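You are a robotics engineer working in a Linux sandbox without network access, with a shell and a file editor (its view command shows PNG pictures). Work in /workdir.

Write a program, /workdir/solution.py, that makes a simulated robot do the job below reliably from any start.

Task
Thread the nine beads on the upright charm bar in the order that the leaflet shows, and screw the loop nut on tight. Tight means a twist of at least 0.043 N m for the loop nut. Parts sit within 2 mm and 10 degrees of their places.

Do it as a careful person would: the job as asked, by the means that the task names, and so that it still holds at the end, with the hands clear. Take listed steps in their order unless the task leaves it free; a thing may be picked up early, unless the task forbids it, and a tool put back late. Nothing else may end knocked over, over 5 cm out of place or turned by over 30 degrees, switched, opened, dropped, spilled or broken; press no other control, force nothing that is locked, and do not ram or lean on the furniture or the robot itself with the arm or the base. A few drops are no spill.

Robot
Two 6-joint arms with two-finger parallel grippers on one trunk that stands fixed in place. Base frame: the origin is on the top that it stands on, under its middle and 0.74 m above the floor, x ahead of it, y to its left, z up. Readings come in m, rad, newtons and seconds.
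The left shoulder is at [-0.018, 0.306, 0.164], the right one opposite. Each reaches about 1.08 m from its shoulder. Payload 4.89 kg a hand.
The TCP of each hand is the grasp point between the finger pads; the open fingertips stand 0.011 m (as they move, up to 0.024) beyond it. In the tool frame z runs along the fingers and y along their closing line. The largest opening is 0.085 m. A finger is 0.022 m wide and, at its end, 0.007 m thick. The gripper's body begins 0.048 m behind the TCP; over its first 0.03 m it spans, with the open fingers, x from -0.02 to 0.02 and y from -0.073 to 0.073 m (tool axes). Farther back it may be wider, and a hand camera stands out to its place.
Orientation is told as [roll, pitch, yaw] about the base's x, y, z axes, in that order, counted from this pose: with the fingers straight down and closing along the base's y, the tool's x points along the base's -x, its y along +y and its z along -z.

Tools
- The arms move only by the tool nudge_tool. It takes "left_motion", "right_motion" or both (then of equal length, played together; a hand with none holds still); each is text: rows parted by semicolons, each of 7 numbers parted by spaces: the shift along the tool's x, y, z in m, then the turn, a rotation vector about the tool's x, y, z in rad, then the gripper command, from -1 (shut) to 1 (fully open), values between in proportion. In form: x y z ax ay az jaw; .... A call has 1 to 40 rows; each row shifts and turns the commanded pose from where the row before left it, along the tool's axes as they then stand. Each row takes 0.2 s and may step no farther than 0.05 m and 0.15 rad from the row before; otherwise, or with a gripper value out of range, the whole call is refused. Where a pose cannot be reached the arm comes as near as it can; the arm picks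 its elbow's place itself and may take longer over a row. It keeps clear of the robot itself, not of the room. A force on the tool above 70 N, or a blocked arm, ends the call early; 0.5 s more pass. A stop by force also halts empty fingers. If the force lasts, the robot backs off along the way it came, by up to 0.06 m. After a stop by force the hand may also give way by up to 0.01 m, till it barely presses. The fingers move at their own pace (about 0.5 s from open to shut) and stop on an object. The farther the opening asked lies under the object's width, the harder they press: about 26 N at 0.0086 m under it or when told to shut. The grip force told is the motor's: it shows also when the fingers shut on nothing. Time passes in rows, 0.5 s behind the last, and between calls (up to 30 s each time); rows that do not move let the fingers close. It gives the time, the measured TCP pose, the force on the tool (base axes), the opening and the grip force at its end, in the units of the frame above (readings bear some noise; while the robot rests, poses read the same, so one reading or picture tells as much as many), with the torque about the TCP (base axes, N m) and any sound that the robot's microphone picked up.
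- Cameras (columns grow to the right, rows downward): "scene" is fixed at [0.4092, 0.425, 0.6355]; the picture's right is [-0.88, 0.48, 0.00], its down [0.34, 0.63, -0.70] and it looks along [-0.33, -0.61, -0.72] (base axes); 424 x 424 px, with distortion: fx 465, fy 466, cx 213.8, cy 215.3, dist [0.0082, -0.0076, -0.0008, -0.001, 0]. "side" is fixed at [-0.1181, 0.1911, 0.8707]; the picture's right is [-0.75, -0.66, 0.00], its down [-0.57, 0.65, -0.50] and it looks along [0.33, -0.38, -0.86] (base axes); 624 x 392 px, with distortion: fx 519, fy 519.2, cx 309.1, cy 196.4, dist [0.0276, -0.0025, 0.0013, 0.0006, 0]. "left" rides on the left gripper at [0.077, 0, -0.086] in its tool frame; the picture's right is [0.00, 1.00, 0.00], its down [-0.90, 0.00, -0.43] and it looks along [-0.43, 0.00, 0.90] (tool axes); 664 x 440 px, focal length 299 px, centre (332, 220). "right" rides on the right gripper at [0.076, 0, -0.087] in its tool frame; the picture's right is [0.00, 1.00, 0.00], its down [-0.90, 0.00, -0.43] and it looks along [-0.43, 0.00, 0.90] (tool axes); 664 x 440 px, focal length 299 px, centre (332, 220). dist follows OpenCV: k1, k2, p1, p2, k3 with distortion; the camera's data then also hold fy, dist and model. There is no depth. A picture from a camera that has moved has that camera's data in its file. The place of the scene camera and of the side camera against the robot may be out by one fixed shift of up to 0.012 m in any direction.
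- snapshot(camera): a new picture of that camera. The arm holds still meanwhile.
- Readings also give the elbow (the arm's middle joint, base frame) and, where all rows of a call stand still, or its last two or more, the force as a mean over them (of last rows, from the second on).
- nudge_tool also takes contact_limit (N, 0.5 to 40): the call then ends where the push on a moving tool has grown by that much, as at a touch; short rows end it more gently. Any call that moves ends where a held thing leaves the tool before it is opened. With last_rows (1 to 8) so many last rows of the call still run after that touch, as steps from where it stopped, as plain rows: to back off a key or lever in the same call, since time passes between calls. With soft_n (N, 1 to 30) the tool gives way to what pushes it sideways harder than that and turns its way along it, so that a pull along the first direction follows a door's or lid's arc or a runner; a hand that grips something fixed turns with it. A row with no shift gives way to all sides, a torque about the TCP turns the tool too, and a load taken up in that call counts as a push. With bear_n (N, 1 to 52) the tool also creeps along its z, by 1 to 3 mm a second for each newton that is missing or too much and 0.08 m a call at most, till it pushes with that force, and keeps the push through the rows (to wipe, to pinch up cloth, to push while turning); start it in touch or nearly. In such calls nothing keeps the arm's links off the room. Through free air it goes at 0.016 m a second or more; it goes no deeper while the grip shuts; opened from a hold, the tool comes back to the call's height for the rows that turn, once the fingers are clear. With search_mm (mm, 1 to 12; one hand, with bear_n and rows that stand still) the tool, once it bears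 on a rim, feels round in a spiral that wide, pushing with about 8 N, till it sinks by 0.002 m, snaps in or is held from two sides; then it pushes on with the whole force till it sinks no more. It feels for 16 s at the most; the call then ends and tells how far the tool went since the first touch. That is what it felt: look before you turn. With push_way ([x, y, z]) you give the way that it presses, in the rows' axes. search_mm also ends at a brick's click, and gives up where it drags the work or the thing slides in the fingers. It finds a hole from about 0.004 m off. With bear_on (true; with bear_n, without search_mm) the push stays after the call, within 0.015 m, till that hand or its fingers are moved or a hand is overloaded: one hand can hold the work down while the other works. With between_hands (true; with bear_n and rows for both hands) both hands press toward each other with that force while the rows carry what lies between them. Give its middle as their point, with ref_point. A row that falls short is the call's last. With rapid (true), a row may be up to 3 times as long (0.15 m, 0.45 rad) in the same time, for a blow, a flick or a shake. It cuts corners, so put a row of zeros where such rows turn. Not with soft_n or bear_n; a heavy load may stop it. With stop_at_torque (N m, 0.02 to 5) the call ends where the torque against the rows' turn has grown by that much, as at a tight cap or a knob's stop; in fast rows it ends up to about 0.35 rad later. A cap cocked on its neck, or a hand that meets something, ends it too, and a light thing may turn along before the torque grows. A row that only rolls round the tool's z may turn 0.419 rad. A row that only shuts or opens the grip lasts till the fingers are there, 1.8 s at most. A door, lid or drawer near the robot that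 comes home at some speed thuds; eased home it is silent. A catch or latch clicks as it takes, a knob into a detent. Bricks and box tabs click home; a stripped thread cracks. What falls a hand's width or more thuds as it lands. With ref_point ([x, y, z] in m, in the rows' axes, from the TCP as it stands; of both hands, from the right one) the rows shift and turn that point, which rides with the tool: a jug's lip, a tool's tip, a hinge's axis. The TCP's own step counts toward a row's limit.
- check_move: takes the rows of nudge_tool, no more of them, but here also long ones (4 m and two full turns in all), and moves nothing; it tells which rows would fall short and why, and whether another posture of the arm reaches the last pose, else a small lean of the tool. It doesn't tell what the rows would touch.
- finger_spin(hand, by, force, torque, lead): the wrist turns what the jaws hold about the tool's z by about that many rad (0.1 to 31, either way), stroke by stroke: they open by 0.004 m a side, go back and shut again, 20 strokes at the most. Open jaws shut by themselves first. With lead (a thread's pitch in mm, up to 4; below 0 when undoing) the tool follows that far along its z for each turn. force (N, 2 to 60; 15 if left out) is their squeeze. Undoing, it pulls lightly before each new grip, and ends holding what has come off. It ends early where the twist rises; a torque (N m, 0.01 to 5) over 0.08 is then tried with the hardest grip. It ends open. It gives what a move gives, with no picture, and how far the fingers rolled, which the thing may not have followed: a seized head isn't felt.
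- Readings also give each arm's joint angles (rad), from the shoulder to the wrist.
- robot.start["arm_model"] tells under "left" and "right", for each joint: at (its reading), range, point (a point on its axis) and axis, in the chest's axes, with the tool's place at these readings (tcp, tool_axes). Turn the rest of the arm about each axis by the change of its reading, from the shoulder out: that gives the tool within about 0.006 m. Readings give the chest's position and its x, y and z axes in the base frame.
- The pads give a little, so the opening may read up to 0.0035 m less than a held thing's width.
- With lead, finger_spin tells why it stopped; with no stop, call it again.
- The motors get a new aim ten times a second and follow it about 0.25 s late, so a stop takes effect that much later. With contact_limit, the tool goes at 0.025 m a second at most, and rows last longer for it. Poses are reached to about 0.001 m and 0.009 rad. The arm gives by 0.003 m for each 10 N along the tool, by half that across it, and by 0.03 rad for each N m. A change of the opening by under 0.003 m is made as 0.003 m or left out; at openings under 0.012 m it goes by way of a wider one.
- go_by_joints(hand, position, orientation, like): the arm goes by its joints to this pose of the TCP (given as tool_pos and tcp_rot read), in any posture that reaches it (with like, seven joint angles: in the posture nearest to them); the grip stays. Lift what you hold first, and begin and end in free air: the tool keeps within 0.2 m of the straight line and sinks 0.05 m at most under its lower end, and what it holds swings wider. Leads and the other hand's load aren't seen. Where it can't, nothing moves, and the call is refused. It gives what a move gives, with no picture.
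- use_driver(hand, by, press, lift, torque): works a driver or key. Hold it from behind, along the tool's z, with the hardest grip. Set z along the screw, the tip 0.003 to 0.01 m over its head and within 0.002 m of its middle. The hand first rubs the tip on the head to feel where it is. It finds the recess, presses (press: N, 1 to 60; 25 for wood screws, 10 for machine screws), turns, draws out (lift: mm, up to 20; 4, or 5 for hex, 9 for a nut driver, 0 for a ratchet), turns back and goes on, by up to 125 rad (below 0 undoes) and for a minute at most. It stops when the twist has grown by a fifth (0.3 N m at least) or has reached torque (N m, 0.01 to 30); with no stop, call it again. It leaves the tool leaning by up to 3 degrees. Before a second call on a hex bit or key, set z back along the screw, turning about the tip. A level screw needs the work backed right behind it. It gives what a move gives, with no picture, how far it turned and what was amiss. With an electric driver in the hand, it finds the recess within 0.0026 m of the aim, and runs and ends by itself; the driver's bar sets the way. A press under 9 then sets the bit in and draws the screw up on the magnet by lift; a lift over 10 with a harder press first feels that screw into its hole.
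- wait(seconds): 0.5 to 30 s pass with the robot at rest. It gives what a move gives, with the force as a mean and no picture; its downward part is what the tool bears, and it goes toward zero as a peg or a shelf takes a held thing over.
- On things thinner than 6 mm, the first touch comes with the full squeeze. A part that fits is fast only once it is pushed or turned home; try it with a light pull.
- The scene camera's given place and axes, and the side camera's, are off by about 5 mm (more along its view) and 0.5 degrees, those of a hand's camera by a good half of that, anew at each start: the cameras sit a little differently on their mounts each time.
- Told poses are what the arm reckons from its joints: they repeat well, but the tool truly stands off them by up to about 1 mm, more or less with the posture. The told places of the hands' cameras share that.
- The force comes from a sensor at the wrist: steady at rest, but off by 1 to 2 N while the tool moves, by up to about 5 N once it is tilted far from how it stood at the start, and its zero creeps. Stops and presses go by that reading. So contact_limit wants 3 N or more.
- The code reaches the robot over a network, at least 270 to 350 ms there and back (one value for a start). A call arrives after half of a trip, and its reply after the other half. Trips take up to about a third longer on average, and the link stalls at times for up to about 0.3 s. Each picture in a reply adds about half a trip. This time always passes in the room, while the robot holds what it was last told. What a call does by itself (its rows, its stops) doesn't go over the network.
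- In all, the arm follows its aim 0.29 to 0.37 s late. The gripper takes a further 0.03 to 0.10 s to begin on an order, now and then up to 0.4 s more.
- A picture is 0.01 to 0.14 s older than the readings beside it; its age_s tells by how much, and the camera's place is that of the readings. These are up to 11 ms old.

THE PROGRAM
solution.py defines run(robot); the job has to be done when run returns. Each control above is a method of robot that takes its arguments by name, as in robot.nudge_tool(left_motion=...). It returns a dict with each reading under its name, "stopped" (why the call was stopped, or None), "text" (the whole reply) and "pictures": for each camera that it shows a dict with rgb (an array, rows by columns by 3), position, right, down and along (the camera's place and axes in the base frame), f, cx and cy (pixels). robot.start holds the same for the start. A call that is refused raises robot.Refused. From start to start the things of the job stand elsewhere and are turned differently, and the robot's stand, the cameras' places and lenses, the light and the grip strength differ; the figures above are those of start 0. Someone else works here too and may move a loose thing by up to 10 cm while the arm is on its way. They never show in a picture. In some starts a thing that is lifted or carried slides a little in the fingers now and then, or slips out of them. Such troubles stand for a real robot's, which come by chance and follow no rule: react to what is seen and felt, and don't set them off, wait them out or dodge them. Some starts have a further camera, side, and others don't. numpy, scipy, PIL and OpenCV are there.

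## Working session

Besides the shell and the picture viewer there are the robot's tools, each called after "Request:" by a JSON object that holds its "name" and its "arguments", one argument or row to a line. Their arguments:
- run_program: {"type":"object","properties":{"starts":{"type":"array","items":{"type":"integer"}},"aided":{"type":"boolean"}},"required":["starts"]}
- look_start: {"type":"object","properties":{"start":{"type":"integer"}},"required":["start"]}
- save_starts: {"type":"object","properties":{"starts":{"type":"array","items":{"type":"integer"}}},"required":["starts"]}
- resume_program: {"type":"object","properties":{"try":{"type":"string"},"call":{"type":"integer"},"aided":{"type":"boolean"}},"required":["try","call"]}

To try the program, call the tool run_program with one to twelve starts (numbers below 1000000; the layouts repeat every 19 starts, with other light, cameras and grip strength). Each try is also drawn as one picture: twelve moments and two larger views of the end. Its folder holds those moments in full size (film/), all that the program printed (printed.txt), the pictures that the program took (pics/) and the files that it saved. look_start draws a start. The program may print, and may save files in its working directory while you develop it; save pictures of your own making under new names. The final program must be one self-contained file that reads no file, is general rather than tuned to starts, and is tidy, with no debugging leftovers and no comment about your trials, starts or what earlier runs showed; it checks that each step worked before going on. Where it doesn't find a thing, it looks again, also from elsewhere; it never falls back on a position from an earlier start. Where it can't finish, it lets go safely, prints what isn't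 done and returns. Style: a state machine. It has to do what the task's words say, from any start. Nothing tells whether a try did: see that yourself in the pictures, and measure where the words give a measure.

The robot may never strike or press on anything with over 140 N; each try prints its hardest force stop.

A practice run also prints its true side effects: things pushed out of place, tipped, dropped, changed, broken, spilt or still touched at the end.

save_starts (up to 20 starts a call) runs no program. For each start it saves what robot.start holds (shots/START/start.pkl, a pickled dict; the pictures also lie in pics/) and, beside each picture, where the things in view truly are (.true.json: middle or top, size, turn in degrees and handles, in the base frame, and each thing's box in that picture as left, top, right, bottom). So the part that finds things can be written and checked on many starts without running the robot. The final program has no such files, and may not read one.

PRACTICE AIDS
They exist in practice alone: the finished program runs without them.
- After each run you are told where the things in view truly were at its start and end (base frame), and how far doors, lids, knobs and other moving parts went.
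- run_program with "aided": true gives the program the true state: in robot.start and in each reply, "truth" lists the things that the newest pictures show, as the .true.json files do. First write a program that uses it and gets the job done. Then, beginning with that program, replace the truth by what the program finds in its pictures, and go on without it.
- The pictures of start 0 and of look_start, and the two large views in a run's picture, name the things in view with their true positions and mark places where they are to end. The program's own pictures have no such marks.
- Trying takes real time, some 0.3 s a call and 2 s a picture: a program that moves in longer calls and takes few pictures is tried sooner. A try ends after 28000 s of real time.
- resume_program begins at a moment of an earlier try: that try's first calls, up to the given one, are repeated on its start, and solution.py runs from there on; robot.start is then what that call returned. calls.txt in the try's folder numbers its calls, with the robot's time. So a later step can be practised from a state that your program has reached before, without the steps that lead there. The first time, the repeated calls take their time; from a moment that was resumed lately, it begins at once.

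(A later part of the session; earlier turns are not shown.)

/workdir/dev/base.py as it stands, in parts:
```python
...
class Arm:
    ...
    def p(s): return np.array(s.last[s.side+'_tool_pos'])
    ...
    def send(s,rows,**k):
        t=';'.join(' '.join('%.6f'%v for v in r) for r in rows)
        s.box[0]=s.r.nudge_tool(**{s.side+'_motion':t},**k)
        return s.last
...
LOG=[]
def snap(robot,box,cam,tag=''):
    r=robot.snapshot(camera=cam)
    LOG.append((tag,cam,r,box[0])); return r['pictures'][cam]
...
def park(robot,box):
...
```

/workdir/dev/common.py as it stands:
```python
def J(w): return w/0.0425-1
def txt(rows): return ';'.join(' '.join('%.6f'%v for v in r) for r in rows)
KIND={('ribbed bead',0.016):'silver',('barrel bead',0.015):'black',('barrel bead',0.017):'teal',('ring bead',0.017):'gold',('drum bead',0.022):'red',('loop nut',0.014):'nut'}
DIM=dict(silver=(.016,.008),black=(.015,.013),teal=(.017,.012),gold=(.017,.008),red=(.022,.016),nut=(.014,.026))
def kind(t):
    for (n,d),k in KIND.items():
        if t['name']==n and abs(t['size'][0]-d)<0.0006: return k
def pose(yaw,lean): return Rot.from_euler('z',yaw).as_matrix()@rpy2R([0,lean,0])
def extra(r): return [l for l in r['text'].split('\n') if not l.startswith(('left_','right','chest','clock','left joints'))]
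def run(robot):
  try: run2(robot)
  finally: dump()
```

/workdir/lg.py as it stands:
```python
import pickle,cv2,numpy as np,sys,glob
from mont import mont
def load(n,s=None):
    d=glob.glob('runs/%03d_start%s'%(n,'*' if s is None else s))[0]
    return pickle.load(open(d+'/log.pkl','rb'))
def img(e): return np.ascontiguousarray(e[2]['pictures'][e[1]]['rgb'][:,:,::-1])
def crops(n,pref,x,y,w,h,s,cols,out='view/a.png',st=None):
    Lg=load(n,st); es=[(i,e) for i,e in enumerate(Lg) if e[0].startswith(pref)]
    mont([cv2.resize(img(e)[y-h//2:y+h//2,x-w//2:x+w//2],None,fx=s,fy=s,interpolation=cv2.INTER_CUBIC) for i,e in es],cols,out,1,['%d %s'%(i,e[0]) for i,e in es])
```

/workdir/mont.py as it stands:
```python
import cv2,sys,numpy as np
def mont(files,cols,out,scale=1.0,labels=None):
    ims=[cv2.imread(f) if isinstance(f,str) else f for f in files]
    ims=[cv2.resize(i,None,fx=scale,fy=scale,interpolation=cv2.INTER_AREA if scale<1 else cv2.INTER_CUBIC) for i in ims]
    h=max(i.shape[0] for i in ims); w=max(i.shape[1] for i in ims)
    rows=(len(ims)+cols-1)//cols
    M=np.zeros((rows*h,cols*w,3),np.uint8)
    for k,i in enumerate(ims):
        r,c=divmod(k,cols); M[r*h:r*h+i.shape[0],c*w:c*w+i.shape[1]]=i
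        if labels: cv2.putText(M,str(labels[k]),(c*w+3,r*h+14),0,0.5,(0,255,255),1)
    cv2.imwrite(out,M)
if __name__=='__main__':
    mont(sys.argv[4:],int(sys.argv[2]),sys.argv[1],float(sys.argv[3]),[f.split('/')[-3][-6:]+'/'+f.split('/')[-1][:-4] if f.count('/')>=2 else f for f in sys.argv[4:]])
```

View /workdir/view/a.png

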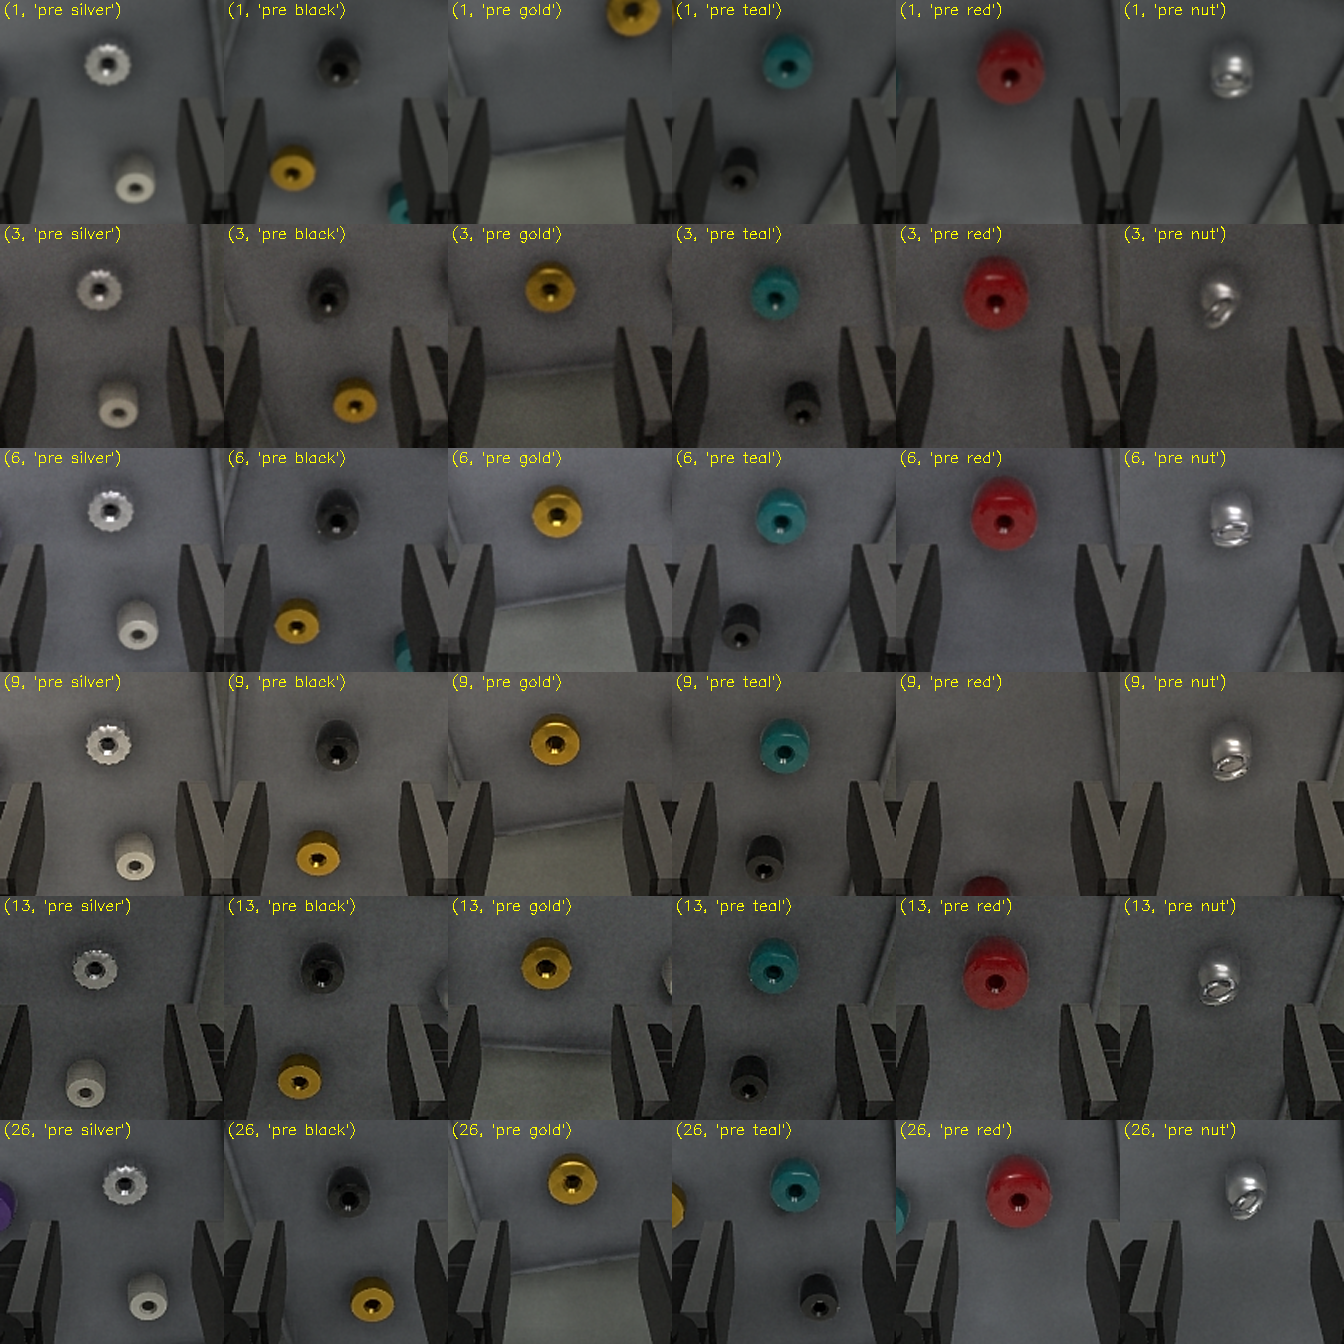

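View /workdir/view/b.png

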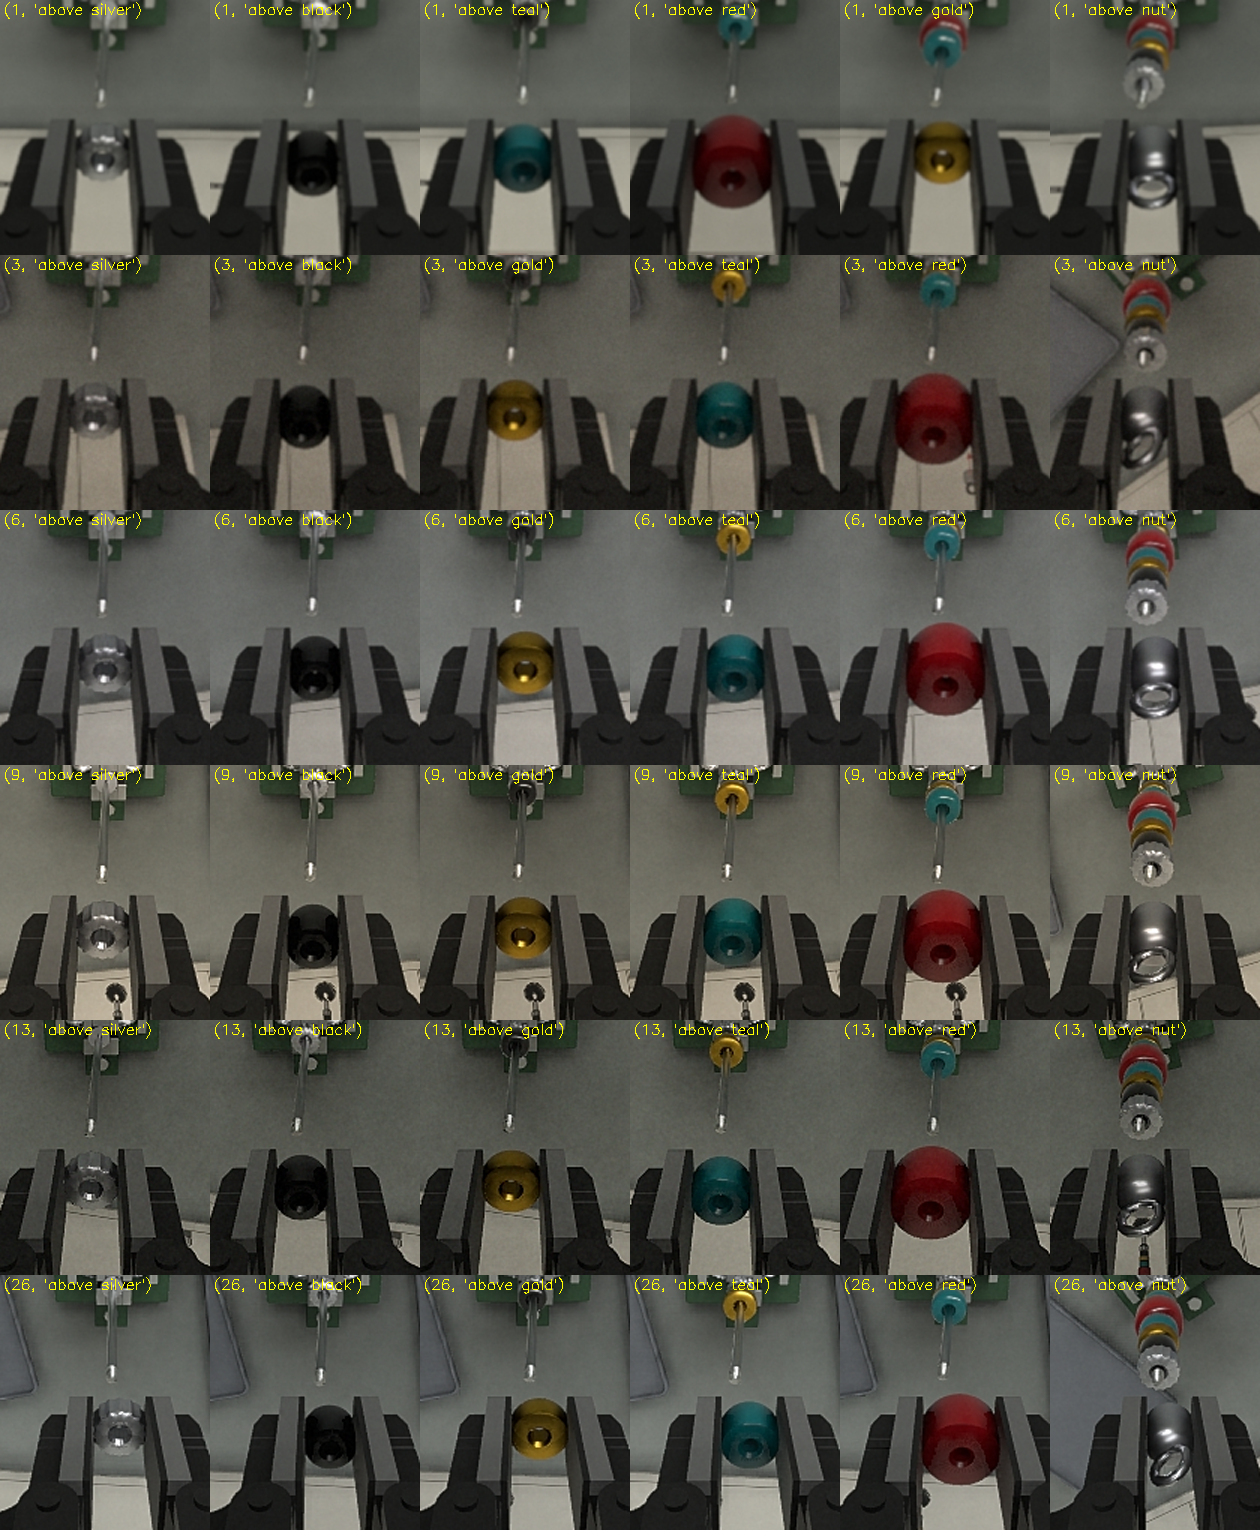

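```bash
cd /workdir; python3 -c "
from lg import *
ims=[];lab=[]
for s in (1,3,9,13):
    L=load(9,s); e=[e for e in L if e[0]=='leaflet'][0]; ims.append(img(e)[::-1,::-1]); lab.append(s)
    print([t for t in e[2]['truth'] if 'leaf' in t['name'] or 'sheet' in t['name'] or t['size'][0]>0.2])
mont(ims,2,'view/a.png',1,lab)
"; python3 - <<'EOF'
import json,glob
for s in range(19):
    seen={}
    for f in glob.glob(f'/workdir/shots/{s}/**/*.true.json',recursive=True):
        d=json.load(open(f))
        d=d if isinstance(d,list) else d.get('things',d)
        for t in d:
            if 'leaflet' in t['name'] or 'vice' in t['name']: seen[t['name']]=(t.get('centre'),t.get('yaw'))
    print(s,seen)
EOF
```

```text
[{'name': 'charm leaflet', 'centre': [0.525, -0.103, 0.133], 'size': [0.42, 0.193, 0.265], 'yaw': -90.0, 'tilt': 0, 'foot_top_z': [0.0, 0.265]}]
[{'name': 'charm leaflet', 'centre': [0.524, -0.172, 0.133], 'size': [0.42, 0.193, 0.265], 'yaw': -84.0, 'tilt': 0, 'foot_top_z': [0.0, 0.265]}]
[{'name': 'charm leaflet', 'centre': [0.553, -0.064, 0.133], 'size': [0.42, 0.193, 0.265], 'yaw': -84.0, 'tilt': 0, 'foot_top_z': [0.0, 0.265]}]
[{'name': 'charm leaflet', 'centre': [0.562, -0.246, 0.133], 'size': [0.42, 0.193, 0.265], 'yaw': -101.0, 'tilt': 0, 'foot_top_z': [0.0, 0.265]}]
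0 {'charm leaflet': ([0.488, -0.127, 0.133], -91.0)}
1 {'charm leaflet': ([0.525, -0.103, 0.133], -90.0), 'collar leaflet': ([0.559, 0.395, 0.133], -90.0)}
2 {'charm leaflet': ([0.555, -0.191, 0.133], -80.0)}
3 {'charm leaflet': ([0.524, -0.172, 0.133], -84.0), 'collar leaflet': ([0.509, 0.445, 0.133], -90.0)}
4 {'charm leaflet': ([0.529, -0.152, 0.133], -103.0), 'collar leaflet': ([0.509, 0.395, 0.133], -90.0)}
5 {'charm leaflet': ([0.508, -0.018, 0.133], -95.0), 'collar leaflet': ([0.509, 0.445, 0.133], -90.0)}
6 {'charm leaflet': ([0.537, -0.017, 0.133], -83.0), 'collar leaflet': ([0.509, 0.445, 0.133], -90.0)}
7 {}
8 {'charm leaflet': ([0.566, -0.065, 0.133], -84.0), 'collar leaflet': ([0.559, 0.395, 0.133], -90.0)}
9 {'charm leaflet': ([0.553, -0.064, 0.133], -84.0), 'collar leaflet': ([0.509, 0.445, 0.133], -90.0)}
10 {'charm leaflet': ([0.567, -0.135, 0.133], -85.0)}
11 {'charm leaflet': ([0.533, -0.141, 0.133], -82.0)}
12 {'charm leaflet': ([0.522, -0.063, 0.133], -79.0), 'collar leaflet': ([0.509, 0.445, 0.133], -90.0)}
13 {'charm leaflet': ([0.562, -0.246, 0.133], -101.0), 'collar leaflet': ([0.559, 0.345, 0.133], -90.0)}
14 {'charm leaflet': ([0.582, -0.121, 0.133], -99.0), 'collar leaflet': ([0.559, 0.445, 0.133], -90.0)}
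15 {'charm leaflet': ([0.547, -0.099, 0.133], -88.0), 'collar leaflet': ([0.509, 0.445, 0.133], -90.0)}
16 {'collar leaflet': ([0.509, 0.445, 0.133], -90.0), 'charm leaflet': ([0.496, -0.096, 0.133], -87.0)}
17 {'charm leaflet': ([0.521, -0.108, 0.133], -98.0)}
18 {'charm leaflet': ([0.533, -0.134, 0.133], -83.0), 'collar leaflet': ([0.509, 0.445, 0.133], -90.0)}
```

View /workdir/view/a.png

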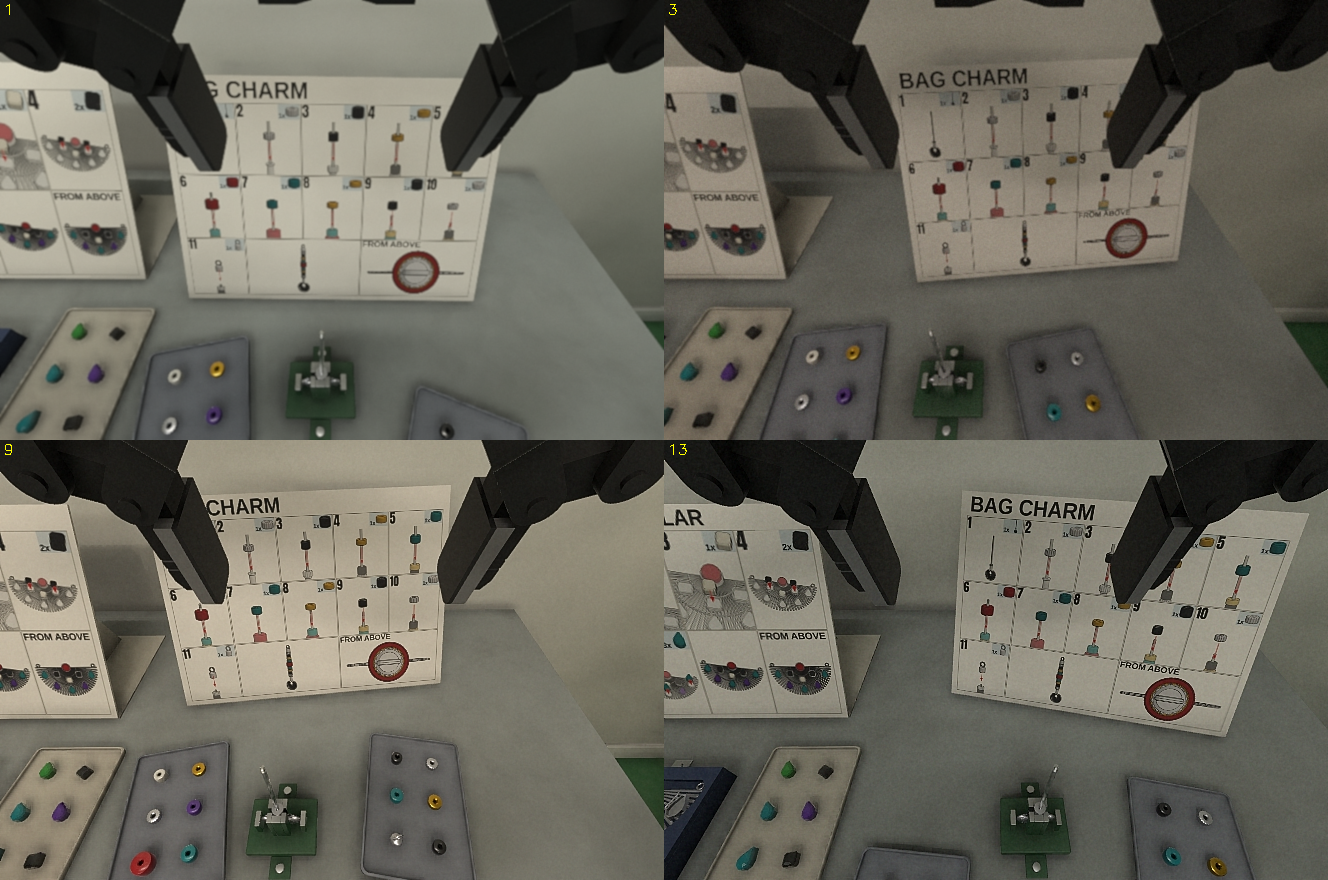

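```bash
cd /workdir; df -h . | tail -1; cat > dev/e8.py <<'EOF'
def run2(robot):
    box=[robot.start]; L=Arm(robot,'left',box); R=Arm(robot,'right',box)
    park(robot,box)
    V=pose(0,0)
    def look(tag):
        snap(robot,box,'left',tag); return LOG[-1][2].get('truth')
    def path(*ws,**k):
        rows=[];p=L.p;Q=L.R
        for q,Q2 in ws:
            rows+=L.rows(q,Q2,p0=p,Rs=Q); p=np.array(q);Q=Q2
        r=L.send(rows[:40],**k)
        if rows[40:] and not r['stopped']: r=L.send(rows[40:],**k)
        if r['stopped'] or np.linalg.norm(L.p-q)>0.004: print('path',np.round(q,3),L.p,extra(r))
    path(([0.31,-0.08,0.38],pose(0,0.3)),([0.31,-0.08,0.30],pose(0,0.3))); T0=look('over')
    bar=[t for t in T0 if t['name']=='charm bar'][0]; tip=np.array(bar['centre'][:2])
    path(([0.32,-0.13,0.34],pose(0,-0.66))); T=look('leaflet1')
    lf=[t for t in T if t['name']=='charm leaflet'][0]; a=np.radians(lf['yaw']+90); n=np.array([np.cos(a),np.sin(a)])
    path(([*(np.array(lf['centre'][:2])-n*(0.0965+0.073)),0.306],pose(a,-0.72))); look('leaflet2')
    L.jaw=J(0.03)
    path(([*tip,0.3],V),([*tip,0.225],V)); look('tip')
    for y in (1.0,-1.0):
        path(([*tip,0.225],pose(y,0))); look('tip')
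    things=[t for t in T0 if t['centre'][2]<0.03 and ('bead' in t['name'] or 'nut' in t['name']) and t['centre'][1]<0.25]
    things.sort(key=lambda t:t['centre'][1])
    stones=[t for t in T0 if t['size'][0]<0.03 and t not in things and t['centre'][2]<0.03]
    stones.sort(key=lambda t:t['centre'][1])
    prev=None
    for t in things+stones[:2]:
        b=np.array(t['centre'][:2]); k=kind(t) or t['name']
        if b[0]<0.15 and b[1]<-0.25: continue
        up=0.12 if prev is not None and np.sign(prev[1]-tip[1])==np.sign(b[1]-tip[1]) else 0.225
        if prev is None: path(([*L.p[:2],0.225],V))
        path(([*L.p[:2],up],V),([*b,up],V),([*b,0.12],V)); look('hover '+k)
        if k in ('silver','nut','barrel bead','black'):
            path(([*b,0.07],V)); look('pre '+k)
        prev=b
    path(([*L.p[:2],0.25],V))
EOF
cat dev/base.py dev/common.py dev/e8.py > solution.py; python3 -c "
from lg import *
L=load(9,1)
for t in L[0][2]['truth']: print(t)
"
```

```text
/dev/vda        252G  2.0G   80G   3% /
{'name': 'ribbed bead', 'centre': [0.272, 0.077, 0.008], 'size': [0.016, 0.016, 0.008], 'yaw': -79.0, 'tilt': 0, 'foot_top_z': [0.004, 0.012]}
{'name': 'barrel bead', 'centre': [0.157, -0.239, 0.011], 'size': [0.015, 0.015, 0.013], 'yaw': -111.0, 'tilt': 0, 'foot_top_z': [0.004, 0.017]}
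{'name': 'ring bead', 'centre': [0.331, 0.039, 0.008], 'size': [0.017, 0.017, 0.008], 'yaw': -79.0, 'tilt': 0, 'foot_top_z': [0.004, 0.012]}
{'name': 'barrel bead', 'centre': [0.221, -0.211, 0.01], 'size': [0.017, 0.017, 0.012], 'yaw': -111.0, 'tilt': 0, 'foot_top_z': [0.004, 0.016]}
{'name': 'drum bead', 'centre': [0.223, 0.067, 0.012], 'size': [0.022, 0.022, 0.016], 'yaw': -79.0, 'tilt': 0, 'foot_top_z': [0.004, 0.02]}
{'name': 'barrel bead', 'centre': [0.233, 0.02, 0.01], 'size': [0.017, 0.017, 0.012], 'yaw': -79.0, 'tilt': 0, 'foot_top_z': [0.004, 0.016]}
{'name': 'ring bead', 'centre': [0.204, -0.256, 0.008], 'size': [0.017, 0.017, 0.008], 'yaw': -111.0, 'tilt': 0, 'foot_top_z': [0.004, 0.012]}
{'name': 'barrel bead', 'centre': [0.267, -0.229, 0.011], 'size': [0.015, 0.015, 0.013], 'yaw': -111.0, 'tilt': 0, 'foot_top_z': [0.004, 0.017]}
{'name': 'ribbed bead', 'centre': [0.25, -0.274, 0.008], 'size': [0.016, 0.016, 0.008], 'yaw': -111.0, 'tilt': 0, 'foot_top_z': [0.004, 0.012]}
{'name': 'loop nut', 'centre': [0.174, -0.194, 0.017], 'size': [0.014, 0.014, 0.026], 'yaw': -86.0, 'tilt': 0, 'foot_top_z': [0.004, 0.03]}
{'name': 'charm bar', 'centre': [0.31, -0.092, 0.094], 'size': [0.045, 0.012, 0.163], 'yaw': -90.0, 'tilt': 1, 'foot_top_z': [0.012, 0.176]}
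{'name': 'spare bead', 'centre': [0.282, 0.03, 0.01], 'size': [0.017, 0.017, 0.012], 'yaw': -79.0, 'tilt': 0, 'foot_top_z': [0.004, 0.016]}
{'name': 'bead tray', 'centre': [0.277, 0.053, 0.005], 'size': [0.125, 0.175, 0.009], 'yaw': -79.0, 'tilt': 0, 'foot_top_z': [0.0, 0.009]}
{'name': 'charm leaflet', 'centre': [0.525, -0.103, 0.133], 'size': [0.42, 0.193, 0.265], 'yaw': -90.0, 'tilt': 0, 'foot_top_z': [0.0, 0.265]}
{'name': 'spare bead', 'centre': [0.322, 0.087, 0.011], 'size': [0.015, 0.015, 0.013], 'yaw': -79.0, 'tilt': 0, 'foot_top_z': [0.004, 0.017]}
{'name': 'bead tray', 'centre': [0.212, -0.234, 0.005], 'size': [0.125, 0.175, 0.009], 'yaw': -111.0, 'tilt': 0, 'foot_top_z': [0.0, 0.009]}
```

```bash
cd /workdir; python3 - <<'EOF'
s=open('dev/e8.py').read()
s=s.replace("    stones=[t for t in T0 if t['size'][0]<0.03 and t not in things and t['centre'][2]<0.03]\n    stones.sort(key=lambda t:t['centre'][1])\n","    stones=[dict(name='stone',centre=[0.28,0.22,0.01],size=[0.01,0.01,0.01])]\n")
s=s.replace("k=kind(t) or t['name']","k=kind(t) or ('ivory' if t['size'][0]==0.015 else 'purple' if t['size'][0]==0.017 else 'stone')").replace("'barrel bead','black'","'ivory','black'")
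open('dev/e8.py','w').write(s)
EOF
cat dev/base.py dev/common.py dev/e8.py > solution.py
```

```text
(no output)
```

Request:
{"name": "run_program", "arguments": {
  "starts": [114,115,116,117,118,119,120,121,122,123],
  "aided": true
}}

```text
start 114: the program ran to its end; ended at 73 s after 49 calls; force stops 0; side effects: none; picture: runs/010_start114/film.png
truly, at the start (base frame, m): ribbed bead middle [0.235, 0.038, 0.008], turned -92.0 degrees; barrel bead middle [0.122, -0.305, 0.011], turned -89.0 degrees; ring bead middle [0.283, -0.012, 0.008], turned -92.0 degrees; barrel bead middle [0.171, -0.256, 0.01], turned -89.0 degrees; drum bead middle [0.185, 0.04, 0.012], turned -92.0 degrees; barrel bead middle [0.183, -0.008, 0.01], turned -92.0 degrees; ring bead middle [0.172, -0.304, 0.008], turned -89.0 degrees; barrel bead middle [0.221, -0.255, 0.011], turned -89.0 degrees; ribbed bead middle [0.222, -0.303, 0.008], turned -89.0 degrees; loop nut middle [0.121, -0.257, 0.017], turned -64.0 degrees; charm leaflet middle [0.488, -0.128, 0.133], turned -91.0 degrees; charm bar middle [0.26, -0.142, 0.094], turned -90.0 degrees; spare bead middle [0.285, 0.036, 0.011], turned -92.0 degrees; spare bead middle [0.233, -0.01, 0.01], turned -92.0 degrees; bead tray middle [0.234, 0.014, 0.005], turned -92.0 degrees; square stone middle [0.325, 0.135, 0.01], turned -117.0 degrees
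truly, at the end (base frame, m): ribbed bead middle [0.235, 0.038, 0.008], turned -92.0 degrees; barrel bead middle [0.122, -0.305, 0.011], turned -89.0 degrees; ring bead middle [0.283, -0.012, 0.008], turned -92.0 degrees; barrel bead middle [0.171, -0.256, 0.01], turned -89.0 degrees; drum bead middle [0.185, 0.04, 0.012], turned -92.0 degrees; barrel bead middle [0.183, -0.008, 0.01], turned -92.0 degrees; ring bead middle [0.172, -0.304, 0.008], turned -89.0 degrees; barrel bead middle [0.221, -0.255, 0.011], turned -89.0 degrees; ribbed bead middle [0.222, -0.303, 0.008], turned -89.0 degrees; loop nut middle [0.121, -0.257, 0.017], turned -64.0 degrees; drop stone middle [0.276, 0.186, 0.01], turned -62.0 degrees; spare stone middle [0.328, 0.186, 0.01], turned -70.0 degrees; drop stone middle [0.226, 0.184, 0.01], turned -106.0 degrees; drop stone middle [0.276, 0.136, 0.01], turned -66.0 degrees; stone tray middle [0.275, 0.16, 0.005], turned -90.0 degrees; sunburst collar middle [0.261, 0.345, 0.027], turned -90.0 degrees

start 115: the program ran to its end; ended at 85 s after 59 calls; force stops 0; side effects: none; picture: runs/010_start115/film.png
truly, at the start (base frame, m): ribbed bead middle [0.272, 0.077, 0.008], turned -79.0 degrees; barrel bead middle [0.157, -0.239, 0.011], turned -111.0 degrees; ring bead middle [0.331, 0.039, 0.008], turned -79.0 degrees; barrel bead middle [0.221, -0.211, 0.01], turned -111.0 degrees; drum bead middle [0.223, 0.067, 0.012], turned -79.0 degrees; barrel bead middle [0.233, 0.02, 0.01], turned -79.0 degrees; ring bead middle [0.204, -0.256, 0.008], turned -111.0 degrees; barrel bead middle [0.267, -0.229, 0.011], turned -111.0 degrees; ribbed bead middle [0.25, -0.274, 0.008], turned -111.0 degrees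; loop nut middle [0.174, -0.194, 0.017], turned -86.0 degrees; charm leaflet middle [0.525, -0.103, 0.133], turned -90.0 degrees; square stone middle [0.375, 0.185, 0.01], turned -117.0 degrees; charm bar middle [0.31, -0.092, 0.094], turned -90.0 degrees; spare bead middle [0.322, 0.087, 0.011], turned -79.0 degrees; spare stone middle [0.378, 0.236, 0.01], turned -70.0 degrees; spare bead middle [0.282, 0.03, 0.01], turned -79.0 degrees
truly, at the end (base frame, m): ribbed bead middle [0.272, 0.077, 0.008], turned -79.0 degrees; barrel bead middle [0.157, -0.239, 0.011], turned -111.0 degrees; ring bead middle [0.331, 0.039, 0.008], turned -79.0 degrees; barrel bead middle [0.221, -0.211, 0.01], turned -111.0 degrees; drum bead middle [0.223, 0.067, 0.012], turned -79.0 degrees; barrel bead middle [0.233, 0.02, 0.01], turned -79.0 degrees; ring bead middle [0.204, -0.256, 0.008], turned -111.0 degrees; barrel bead middle [0.267, -0.229, 0.011], turned -111.0 degrees; ribbed bead middle [0.25, -0.274, 0.008], turned -111.0 degrees; loop nut middle [0.174, -0.194, 0.017], turned -86.0 degrees; drop stone middle [0.276, 0.234, 0.01], turned -106.0 degrees; square stone middle [0.275, 0.185, 0.01], turned -81.0 degrees; drop stone middle [0.326, 0.236, 0.01], turned -62.0 degrees; drop stone middle [0.326, 0.186, 0.01], turned -66.0 degrees; stone tray middle [0.325, 0.21, 0.005], turned -90.0 degrees; spare stone middle [0.378, 0.236, 0.01], turned -70.0 degrees

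start 116: the program ran to its end; ended at 81 s after 57 calls; force stops 0; side effects: none; picture: runs/010_start116/film.png
truly, at the start (base frame, m): ribbed bead middle [0.311, 0.03, 0.008], turned -93.0 degrees; barrel bead middle [0.174, -0.314, 0.011], turned -80.0 degrees; ring bead middle [0.358, -0.021, 0.008], turned -93.0 degrees; barrel bead middle [0.215, -0.259, 0.01], turned -80.0 degrees; drum bead middle [0.261, 0.033, 0.012], turned -93.0 degrees; barrel bead middle [0.258, -0.015, 0.01], turned -93.0 degrees; ring bead middle [0.223, -0.306, 0.008], turned -80.0 degrees; barrel bead middle [0.265, -0.25, 0.011], turned -80.0 degrees; ribbed bead middle [0.273, -0.298, 0.008], turned -80.0 degrees; loop nut middle [0.166, -0.267, 0.017], turned -55.0 degrees; charm leaflet middle [0.555, -0.191, 0.133], turned -80.0 degrees; collar leaflet middle [0.559, 0.345, 0.133], turned -90.0 degrees; square stone middle [0.375, 0.135, 0.01], turned -117.0 degrees; spare bead middle [0.361, 0.027, 0.011], turned -93.0 degrees; spare stone middle [0.378, 0.186, 0.01], turned -70.0 degrees; drop stone middle [0.326, 0.136, 0.01], turned -66.0 degrees
truly, at the end (base frame, m): ribbed bead middle [0.311, 0.03, 0.008], turned -93.0 degrees; barrel bead middle [0.174, -0.314, 0.011], turned -80.0 degrees; ring bead middle [0.358, -0.021, 0.008], turned -93.0 degrees; barrel bead middle [0.215, -0.259, 0.01], turned -80.0 degrees; drum bead middle [0.261, 0.033, 0.012], turned -93.0 degrees; barrel bead middle [0.258, -0.015, 0.01], turned -93.0 degrees; ring bead middle [0.223, -0.306, 0.008], turned -80.0 degrees; barrel bead middle [0.265, -0.25, 0.011], turned -80.0 degrees; ribbed bead middle [0.273, -0.298, 0.008], turned -80.0 degrees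; loop nut middle [0.166, -0.267, 0.017], turned -55.0 degrees; drop stone middle [0.276, 0.184, 0.01], turned -106.0 degrees; drop stone middle [0.326, 0.186, 0.01], turned -62.0 degrees; square stone middle [0.275, 0.135, 0.01], turned -81.0 degrees; drop stone middle [0.326, 0.136, 0.01], turned -66.0 degrees; stone tray middle [0.325, 0.16, 0.005], turned -90.0 degrees; sunburst collar middle [0.311, 0.345, 0.027], turned -90.0 degrees

start 117: the program ran to its end; ended at 86 s after 59 calls; force stops 0; side effects: none; picture: runs/010_start117/film.png
truly, at the start (base frame, m): ribbed bead middle [0.243, 0.131, 0.008], turned -82.0 degrees; barrel bead middle [0.195, -0.218, 0.011], turned -78.0 degrees; ring bead middle [0.299, 0.09, 0.008], turned -82.0 degrees; barrel bead middle [0.234, -0.161, 0.01], turned -78.0 degrees; drum bead middle [0.194, 0.124, 0.012], turned -82.0 degrees; barrel bead middle [0.2, 0.076, 0.01], turned -82.0 degrees; ring bead middle [0.244, -0.208, 0.008], turned -78.0 degrees; barrel bead middle [0.283, -0.151, 0.011], turned -78.0 degrees; ribbed bead middle [0.293, -0.198, 0.008], turned -78.0 degrees; loop nut middle [0.185, -0.171, 0.017], turned -53.0 degrees; charm leaflet middle [0.524, -0.172, 0.133], turned -84.0 degrees; collar leaflet middle [0.509, 0.445, 0.133], turned -90.0 degrees; square stone middle [0.325, 0.235, 0.01], turned -117.0 degrees; spare stone middle [0.328, 0.286, 0.01], turned -70.0 degrees; spare bead middle [0.293, 0.137, 0.011], turned -82.0 degrees; drop stone middle [0.276, 0.236, 0.01], turned -66.0 degrees
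truly, at the end (base frame, m): ribbed bead middle [0.243, 0.131, 0.008], turned -82.0 degrees; barrel bead middle [0.195, -0.218, 0.011], turned -78.0 degrees; ring bead middle [0.299, 0.09, 0.008], turned -82.0 degrees; barrel bead middle [0.234, -0.161, 0.01], turned -78.0 degrees; drum bead middle [0.194, 0.124, 0.012], turned -82.0 degrees; barrel bead middle [0.2, 0.076, 0.01], turned -82.0 degrees; ring bead middle [0.244, -0.208, 0.008], turned -78.0 degrees; barrel bead middle [0.283, -0.151, 0.011], turned -78.0 degrees; ribbed bead middle [0.293, -0.198, 0.008], turned -78.0 degrees; loop nut middle [0.185, -0.171, 0.017], turned -53.0 degrees; drop stone middle [0.276, 0.236, 0.01], turned -66.0 degrees; square stone middle [0.325, 0.235, 0.01], turned -117.0 degrees; square stone middle [0.225, 0.235, 0.01], turned -81.0 degrees; drop stone middle [0.276, 0.286, 0.01], turned -62.0 degrees; stone tray middle [0.275, 0.26, 0.005], turned -90.0 degrees; spare stone middle [0.328, 0.286, 0.01], turned -70.0 degrees

start 118: the program ran to its end; ended at 86 s after 59 calls; force stops 0; side effects: none; picture: runs/010_start118/film.png
truly, at the start (base frame, m): ribbed bead middle [0.223, 0.077, 0.008], turned -94.0 degrees; barrel bead middle [0.219, -0.253, 0.011], turned -83.0 degrees; ring bead middle [0.269, 0.025, 0.008], turned -94.0 degrees; barrel bead middle [0.263, -0.199, 0.01], turned -83.0 degrees; drum bead middle [0.173, 0.08, 0.012], turned -94.0 degrees; barrel bead middle [0.17, 0.033, 0.01], turned -94.0 degrees; ring bead middle [0.269, -0.247, 0.008], turned -83.0 degrees; barrel bead middle [0.313, -0.193, 0.011], turned -83.0 degrees; ribbed bead middle [0.318, -0.241, 0.008], turned -83.0 degrees; loop nut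 middle [0.213, -0.205, 0.017], turned -58.0 degrees; charm leaflet middle [0.529, -0.152, 0.133], turned -103.0 degrees; square stone middle [0.325, 0.185, 0.01], turned -117.0 degrees; bead tray middle [0.266, -0.223, 0.005], turned -83.0 degrees; collar leaflet middle [0.509, 0.395, 0.133], turned -90.0 degrees; spare bead middle [0.273, 0.073, 0.011], turned -94.0 degrees; charm bar middle [0.26, -0.092, 0.094], turned -90.0 degrees
truly, at the end (base frame, m): ribbed bead middle [0.223, 0.077, 0.008], turned -94.0 degrees; barrel bead middle [0.219, -0.253, 0.011], turned -83.0 degrees; ring bead middle [0.269, 0.025, 0.008], turned -94.0 degrees; barrel bead middle [0.263, -0.199, 0.01], turned -83.0 degrees; drum bead middle [0.173, 0.08, 0.012], turned -94.0 degrees; barrel bead middle [0.17, 0.033, 0.01], turned -94.0 degrees; ring bead middle [0.269, -0.247, 0.008], turned -83.0 degrees; barrel bead middle [0.313, -0.193, 0.011], turned -83.0 degrees; ribbed bead middle [0.318, -0.241, 0.008], turned -83.0 degrees; loop nut middle [0.213, -0.205, 0.017], turned -58.0 degrees; drop stone middle [0.276, 0.237, 0.01], turned -62.0 degrees; drop stone middle [0.276, 0.186, 0.01], turned -66.0 degrees; spare stone middle [0.328, 0.236, 0.01], turned -70.0 degrees; drop stone middle [0.226, 0.234, 0.01], turned -106.0 degrees; square stone middle [0.325, 0.185, 0.01], turned -117.0 degrees; stone tray middle [0.275, 0.21, 0.005], turned -90.0 degrees

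start 119: the program ran to its end; ended at 88 s after 59 calls; force stops 0; side effects: none; picture: runs/010_start119/film.png
truly, at the start (base frame, m): ribbed bead middle [0.25, 0.117, 0.008], turned -97.0 degrees; barrel bead middle [0.237, -0.242, 0.011], turned -82.0 degrees; ring bead middle [0.294, 0.064, 0.008], turned -97.0 degrees; barrel bead middle [0.279, -0.187, 0.01], turned -82.0 degrees; drum bead middle [0.2, 0.123, 0.012], turned -97.0 degrees; barrel bead middle [0.195, 0.075, 0.01], turned -97.0 degrees; ring bead middle [0.286, -0.234, 0.008], turned -82.0 degrees; barrel bead middle [0.329, -0.18, 0.011], turned -82.0 degrees; ribbed bead middle [0.336, -0.227, 0.008], turned -82.0 degrees; loop nut middle [0.23, -0.194, 0.017], turned -57.0 degrees; charm leaflet middle [0.508, -0.018, 0.133], turned -95.0 degrees; collar leaflet middle [0.509, 0.445, 0.133], turned -90.0 degrees; square stone middle [0.325, 0.235, 0.01], turned -117.0 degrees; spare stone middle [0.328, 0.286, 0.01], turned -70.0 degrees; spare bead middle [0.3, 0.111, 0.011], turned -97.0 degrees; drop stone middle [0.276, 0.236, 0.01], turned -66.0 degrees
truly, at the end (base frame, m): ribbed bead middle [0.25, 0.117, 0.008], turned -97.0 degrees; barrel bead middle [0.237, -0.242, 0.011], turned -82.0 degrees; ring bead middle [0.294, 0.064, 0.008], turned -97.0 degrees; barrel bead middle [0.279, -0.187, 0.01], turned -82.0 degrees; drum bead middle [0.2, 0.123, 0.012], turned -97.0 degrees; barrel bead middle [0.195, 0.075, 0.01], turned -97.0 degrees; ring bead middle [0.286, -0.234, 0.008], turned -82.0 degrees; barrel bead middle [0.329, -0.18, 0.011], turned -82.0 degrees; ribbed bead middle [0.336, -0.227, 0.008], turned -82.0 degrees; loop nut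 middle [0.23, -0.194, 0.017], turned -57.0 degrees; drop stone middle [0.276, 0.236, 0.01], turned -66.0 degrees; square stone middle [0.325, 0.235, 0.01], turned -117.0 degrees; square stone middle [0.225, 0.235, 0.01], turned -81.0 degrees; drop stone middle [0.276, 0.287, 0.01], turned -62.0 degrees; stone tray middle [0.275, 0.26, 0.005], turned -90.0 degrees; spare stone middle [0.328, 0.286, 0.01], turned -70.0 degrees

start 120: the program ran to its end; ended at 88 s after 59 calls; force stops 0; side effects: none; picture: runs/010_start120/film.png
truly, at the start (base frame, m): ribbed bead middle [0.166, 0.114, 0.008], turned -78.0 degrees; barrel bead middle [0.203, -0.219, 0.011], turned -108.0 degrees; ring bead middle [0.224, 0.077, 0.008], turned -78.0 degrees; barrel bead middle [0.265, -0.188, 0.01], turned -108.0 degrees; drum bead middle [0.117, 0.104, 0.012], turned -78.0 degrees; barrel bead middle [0.126, 0.057, 0.01], turned -78.0 degrees; ring bead middle [0.25, -0.234, 0.008], turned -108.0 degrees; barrel bead middle [0.312, -0.203, 0.011], turned -108.0 degrees; ribbed bead middle [0.298, -0.249, 0.008], turned -108.0 degrees; loop nut middle [0.217, -0.173, 0.017], turned -83.0 degrees; charm leaflet middle [0.537, -0.017, 0.133], turned -83.0 degrees; collar leaflet middle [0.509, 0.445, 0.133], turned -90.0 degrees; square stone middle [0.325, 0.235, 0.01], turned -117.0 degrees; spare stone middle [0.328, 0.286, 0.01], turned -70.0 degrees
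truly, at the end (base frame, m): ribbed bead middle [0.166, 0.114, 0.008], turned -78.0 degrees; barrel bead middle [0.203, -0.219, 0.011], turned -108.0 degrees; ring bead middle [0.224, 0.077, 0.008], turned -78.0 degrees; barrel bead middle [0.265, -0.188, 0.01], turned -108.0 degrees; drum bead middle [0.117, 0.104, 0.012], turned -78.0 degrees; barrel bead middle [0.126, 0.057, 0.01], turned -78.0 degrees; ring bead middle [0.25, -0.234, 0.008], turned -108.0 degrees; barrel bead middle [0.312, -0.203, 0.011], turned -108.0 degrees; ribbed bead middle [0.298, -0.249, 0.008], turned -108.0 degrees; loop nut middle [0.217, -0.173, 0.017], turned -83.0 degrees; drop stone middle [0.276, 0.236, 0.01], turned -66.0 degrees; square stone middle [0.325, 0.235, 0.01], turned -117.0 degrees; square stone middle [0.225, 0.235, 0.01], turned -81.0 degrees; drop stone middle [0.276, 0.286, 0.01], turned -62.0 degrees; stone tray middle [0.275, 0.26, 0.005], turned -90.0 degrees; spare stone middle [0.328, 0.286, 0.01], turned -70.0 degrees

start 121: the program ran to its end; ended at 85 s after 59 calls; force stops 0; side effects: none; picture: runs/010_start121/film.png
truly, at the start (base frame, m): ribbed bead middle [0.305, 0.118, 0.008], turned -79.0 degrees; barrel bead middle [0.248, -0.207, 0.011], turned -79.0 degrees; ring bead middle [0.363, 0.08, 0.008], turned -79.0 degrees; barrel bead middle [0.288, -0.15, 0.01], turned -79.0 degrees; drum bead middle [0.255, 0.109, 0.012], turned -79.0 degrees; barrel bead middle [0.264, 0.062, 0.01], turned -79.0 degrees; ring bead middle [0.297, -0.197, 0.008], turned -79.0 degrees; barrel bead middle [0.337, -0.141, 0.011], turned -79.0 degrees; ribbed bead middle [0.347, -0.188, 0.008], turned -79.0 degrees; loop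 nut middle [0.239, -0.16, 0.017], turned -54.0 degrees; spare bead middle [0.354, 0.128, 0.011], turned -79.0 degrees; collar leaflet middle [0.509, 0.445, 0.133], turned -90.0 degrees; charm leaflet middle [0.545, -0.111, 0.133], turned -93.0 degrees; square stone middle [0.325, 0.235, 0.01], turned -117.0 degrees; spare stone middle [0.328, 0.286, 0.01], turned -70.0 degrees; spare bead middle [0.313, 0.071, 0.01], turned -79.0 degrees
truly, at the end (base frame, m): ribbed bead middle [0.305, 0.118, 0.008], turned -79.0 degrees; barrel bead middle [0.248, -0.207, 0.011], turned -79.0 degrees; ring bead middle [0.363, 0.08, 0.008], turned -79.0 degrees; barrel bead middle [0.288, -0.15, 0.01], turned -79.0 degrees; drum bead middle [0.255, 0.109, 0.012], turned -79.0 degrees; barrel bead middle [0.264, 0.062, 0.01], turned -79.0 degrees; ring bead middle [0.297, -0.197, 0.008], turned -79.0 degrees; barrel bead middle [0.337, -0.141, 0.011], turned -79.0 degrees; ribbed bead middle [0.347, -0.188, 0.008], turned -79.0 degrees; loop nut middle [0.239, -0.16, 0.017], turned -54.0 degrees; drop stone middle [0.276, 0.236, 0.01], turned -66.0 degrees; square stone middle [0.325, 0.235, 0.01], turned -117.0 degrees; square stone middle [0.225, 0.235, 0.01], turned -81.0 degrees; drop stone middle [0.276, 0.286, 0.01], turned -62.0 degrees; stone tray middle [0.275, 0.26, 0.005], turned -90.0 degrees; spare stone middle [0.328, 0.286, 0.01], turned -70.0 degrees

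start 122: the program ran to its end; ended at 88 s after 59 calls; force stops 0; side effects: none; picture: runs/010_start122/film.png
truly, at the start (base frame, m): ribbed bead middle [0.279, 0.067, 0.008], turned -71.0 degrees; barrel bead middle [0.168, -0.262, 0.011], turned -81.0 degrees; ring bead middle [0.342, 0.038, 0.008], turned -71.0 degrees; barrel bead middle [0.209, -0.206, 0.01], turned -81.0 degrees; drum bead middle [0.231, 0.051, 0.012], turned -71.0 degrees; barrel bead middle [0.247, 0.005, 0.01], turned -71.0 degrees; ring bead middle [0.217, -0.254, 0.008], turned -81.0 degrees; barrel bead middle [0.259, -0.198, 0.011], turned -81.0 degrees; ribbed bead middle [0.266, -0.246, 0.008], turned -81.0 degrees; loop nut middle [0.16, -0.214, 0.017], turned -56.0 degrees; charm leaflet middle [0.566, -0.065, 0.133], turned -84.0 degrees; square stone middle [0.375, 0.185, 0.01], turned -117.0 degrees; collar leaflet middle [0.559, 0.395, 0.133], turned -90.0 degrees; spare bead middle [0.326, 0.083, 0.011], turned -71.0 degrees; spare stone middle [0.378, 0.236, 0.01], turned -70.0 degrees; drop stone middle [0.326, 0.186, 0.01], turned -66.0 degrees
truly, at the end (base frame, m): ribbed bead middle [0.279, 0.067, 0.008], turned -71.0 degrees; barrel bead middle [0.168, -0.262, 0.011], turned -81.0 degrees; ring bead middle [0.342, 0.038, 0.008], turned -71.0 degrees; barrel bead middle [0.209, -0.206, 0.01], turned -81.0 degrees; drum bead middle [0.231, 0.051, 0.012], turned -71.0 degrees; barrel bead middle [0.247, 0.005, 0.01], turned -71.0 degrees; ring bead middle [0.217, -0.254, 0.008], turned -81.0 degrees; barrel bead middle [0.259, -0.198, 0.011], turned -81.0 degrees; ribbed bead middle [0.266, -0.246, 0.008], turned -81.0 degrees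; loop nut middle [0.16, -0.214, 0.017], turned -56.0 degrees; drop stone middle [0.276, 0.234, 0.01], turned -106.0 degrees; square stone middle [0.275, 0.185, 0.01], turned -81.0 degrees; drop stone middle [0.326, 0.237, 0.01], turned -62.0 degrees; drop stone middle [0.326, 0.186, 0.01], turned -66.0 degrees; stone tray middle [0.325, 0.21, 0.005], turned -90.0 degrees; spare stone middle [0.378, 0.236, 0.01], turned -70.0 degrees

start 123: the program ran to its end; ended at 82 s after 59 calls; force stops 0; side effects: none; picture: runs/010_start123/film.png
truly, at the start (base frame, m): ribbed bead middle [0.27, 0.12, 0.008], turned -79.0 degrees; barrel bead middle [0.236, -0.22, 0.011], turned -99.0 degrees; ring bead middle [0.329, 0.082, 0.008], turned -79.0 degrees; barrel bead middle [0.293, -0.18, 0.01], turned -99.0 degrees; drum bead middle [0.221, 0.11, 0.012], turned -79.0 degrees; barrel bead middle [0.231, 0.063, 0.01], turned -79.0 degrees; ring bead middle [0.286, -0.227, 0.008], turned -99.0 degrees; barrel bead middle [0.342, -0.188, 0.011], turned -99.0 degrees; ribbed bead middle [0.335, -0.235, 0.008], turned -99.0 degrees; loop nut middle [0.244, -0.172, 0.017], turned -74.0 degrees; charm leaflet middle [0.553, -0.064, 0.133], turned -84.0 degrees; spare bead middle [0.319, 0.129, 0.011], turned -79.0 degrees; square stone middle [0.325, 0.235, 0.01], turned -117.0 degrees; collar leaflet middle [0.509, 0.445, 0.133], turned -90.0 degrees; spare bead middle [0.28, 0.072, 0.01], turned -79.0 degrees; spare stone middle [0.328, 0.286, 0.01], turned -70.0 degrees
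truly, at the end (base frame, m): ribbed bead middle [0.27, 0.12, 0.008], turned -79.0 degrees; barrel bead middle [0.236, -0.22, 0.011], turned -99.0 degrees; ring bead middle [0.329, 0.082, 0.008], turned -79.0 degrees; barrel bead middle [0.293, -0.18, 0.01], turned -99.0 degrees; drum bead middle [0.221, 0.11, 0.012], turned -79.0 degrees; barrel bead middle [0.231, 0.063, 0.01], turned -79.0 degrees; ring bead middle [0.286, -0.227, 0.008], turned -99.0 degrees; barrel bead middle [0.342, -0.188, 0.011], turned -99.0 degrees; ribbed bead middle [0.335, -0.235, 0.008], turned -99.0 degrees; loop nut middle [0.244, -0.172, 0.017], turned -74.0 degrees; drop stone middle [0.276, 0.236, 0.01], turned -66.0 degrees; square stone middle [0.325, 0.235, 0.01], turned -117.0 degrees; square stone middle [0.225, 0.235, 0.01], turned -81.0 degrees; drop stone middle [0.276, 0.286, 0.01], turned -62.0 degrees; stone tray middle [0.275, 0.26, 0.005], turned -90.0 degrees; spare stone middle [0.328, 0.286, 0.01], turned -70.0 degrees
```

```bash
cd /workdir; cat runs/010_start*/printed.txt | cut -c1-250 | head; python3 -c "
from lg import *
ims=[];lab=[]
for s in (114,116,119,121):
    L=load(10,s)
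    for t in ('leaflet1','leaflet2'):
        e=[e for e in L if e[0]==t][0]; ims.append(img(e)[::-1,::-1]); lab.append((s,t))
mont(ims[:6],2,'view/a.png',1,lab)
ims=[];lab=[]
for s in range(114,124):
    L=load(10,s)
    for e in [e for e in L if e[0]=='tip']:
        ims.append(cv2.resize(img(e)[185:255,312:352],None,fx=3.2,fy=3.2,interpolation=cv2.INTER_CUBIC)); lab.append(s)
mont(ims,10,'view/b.png',1,lab)
"
```

```text
(no output)
```

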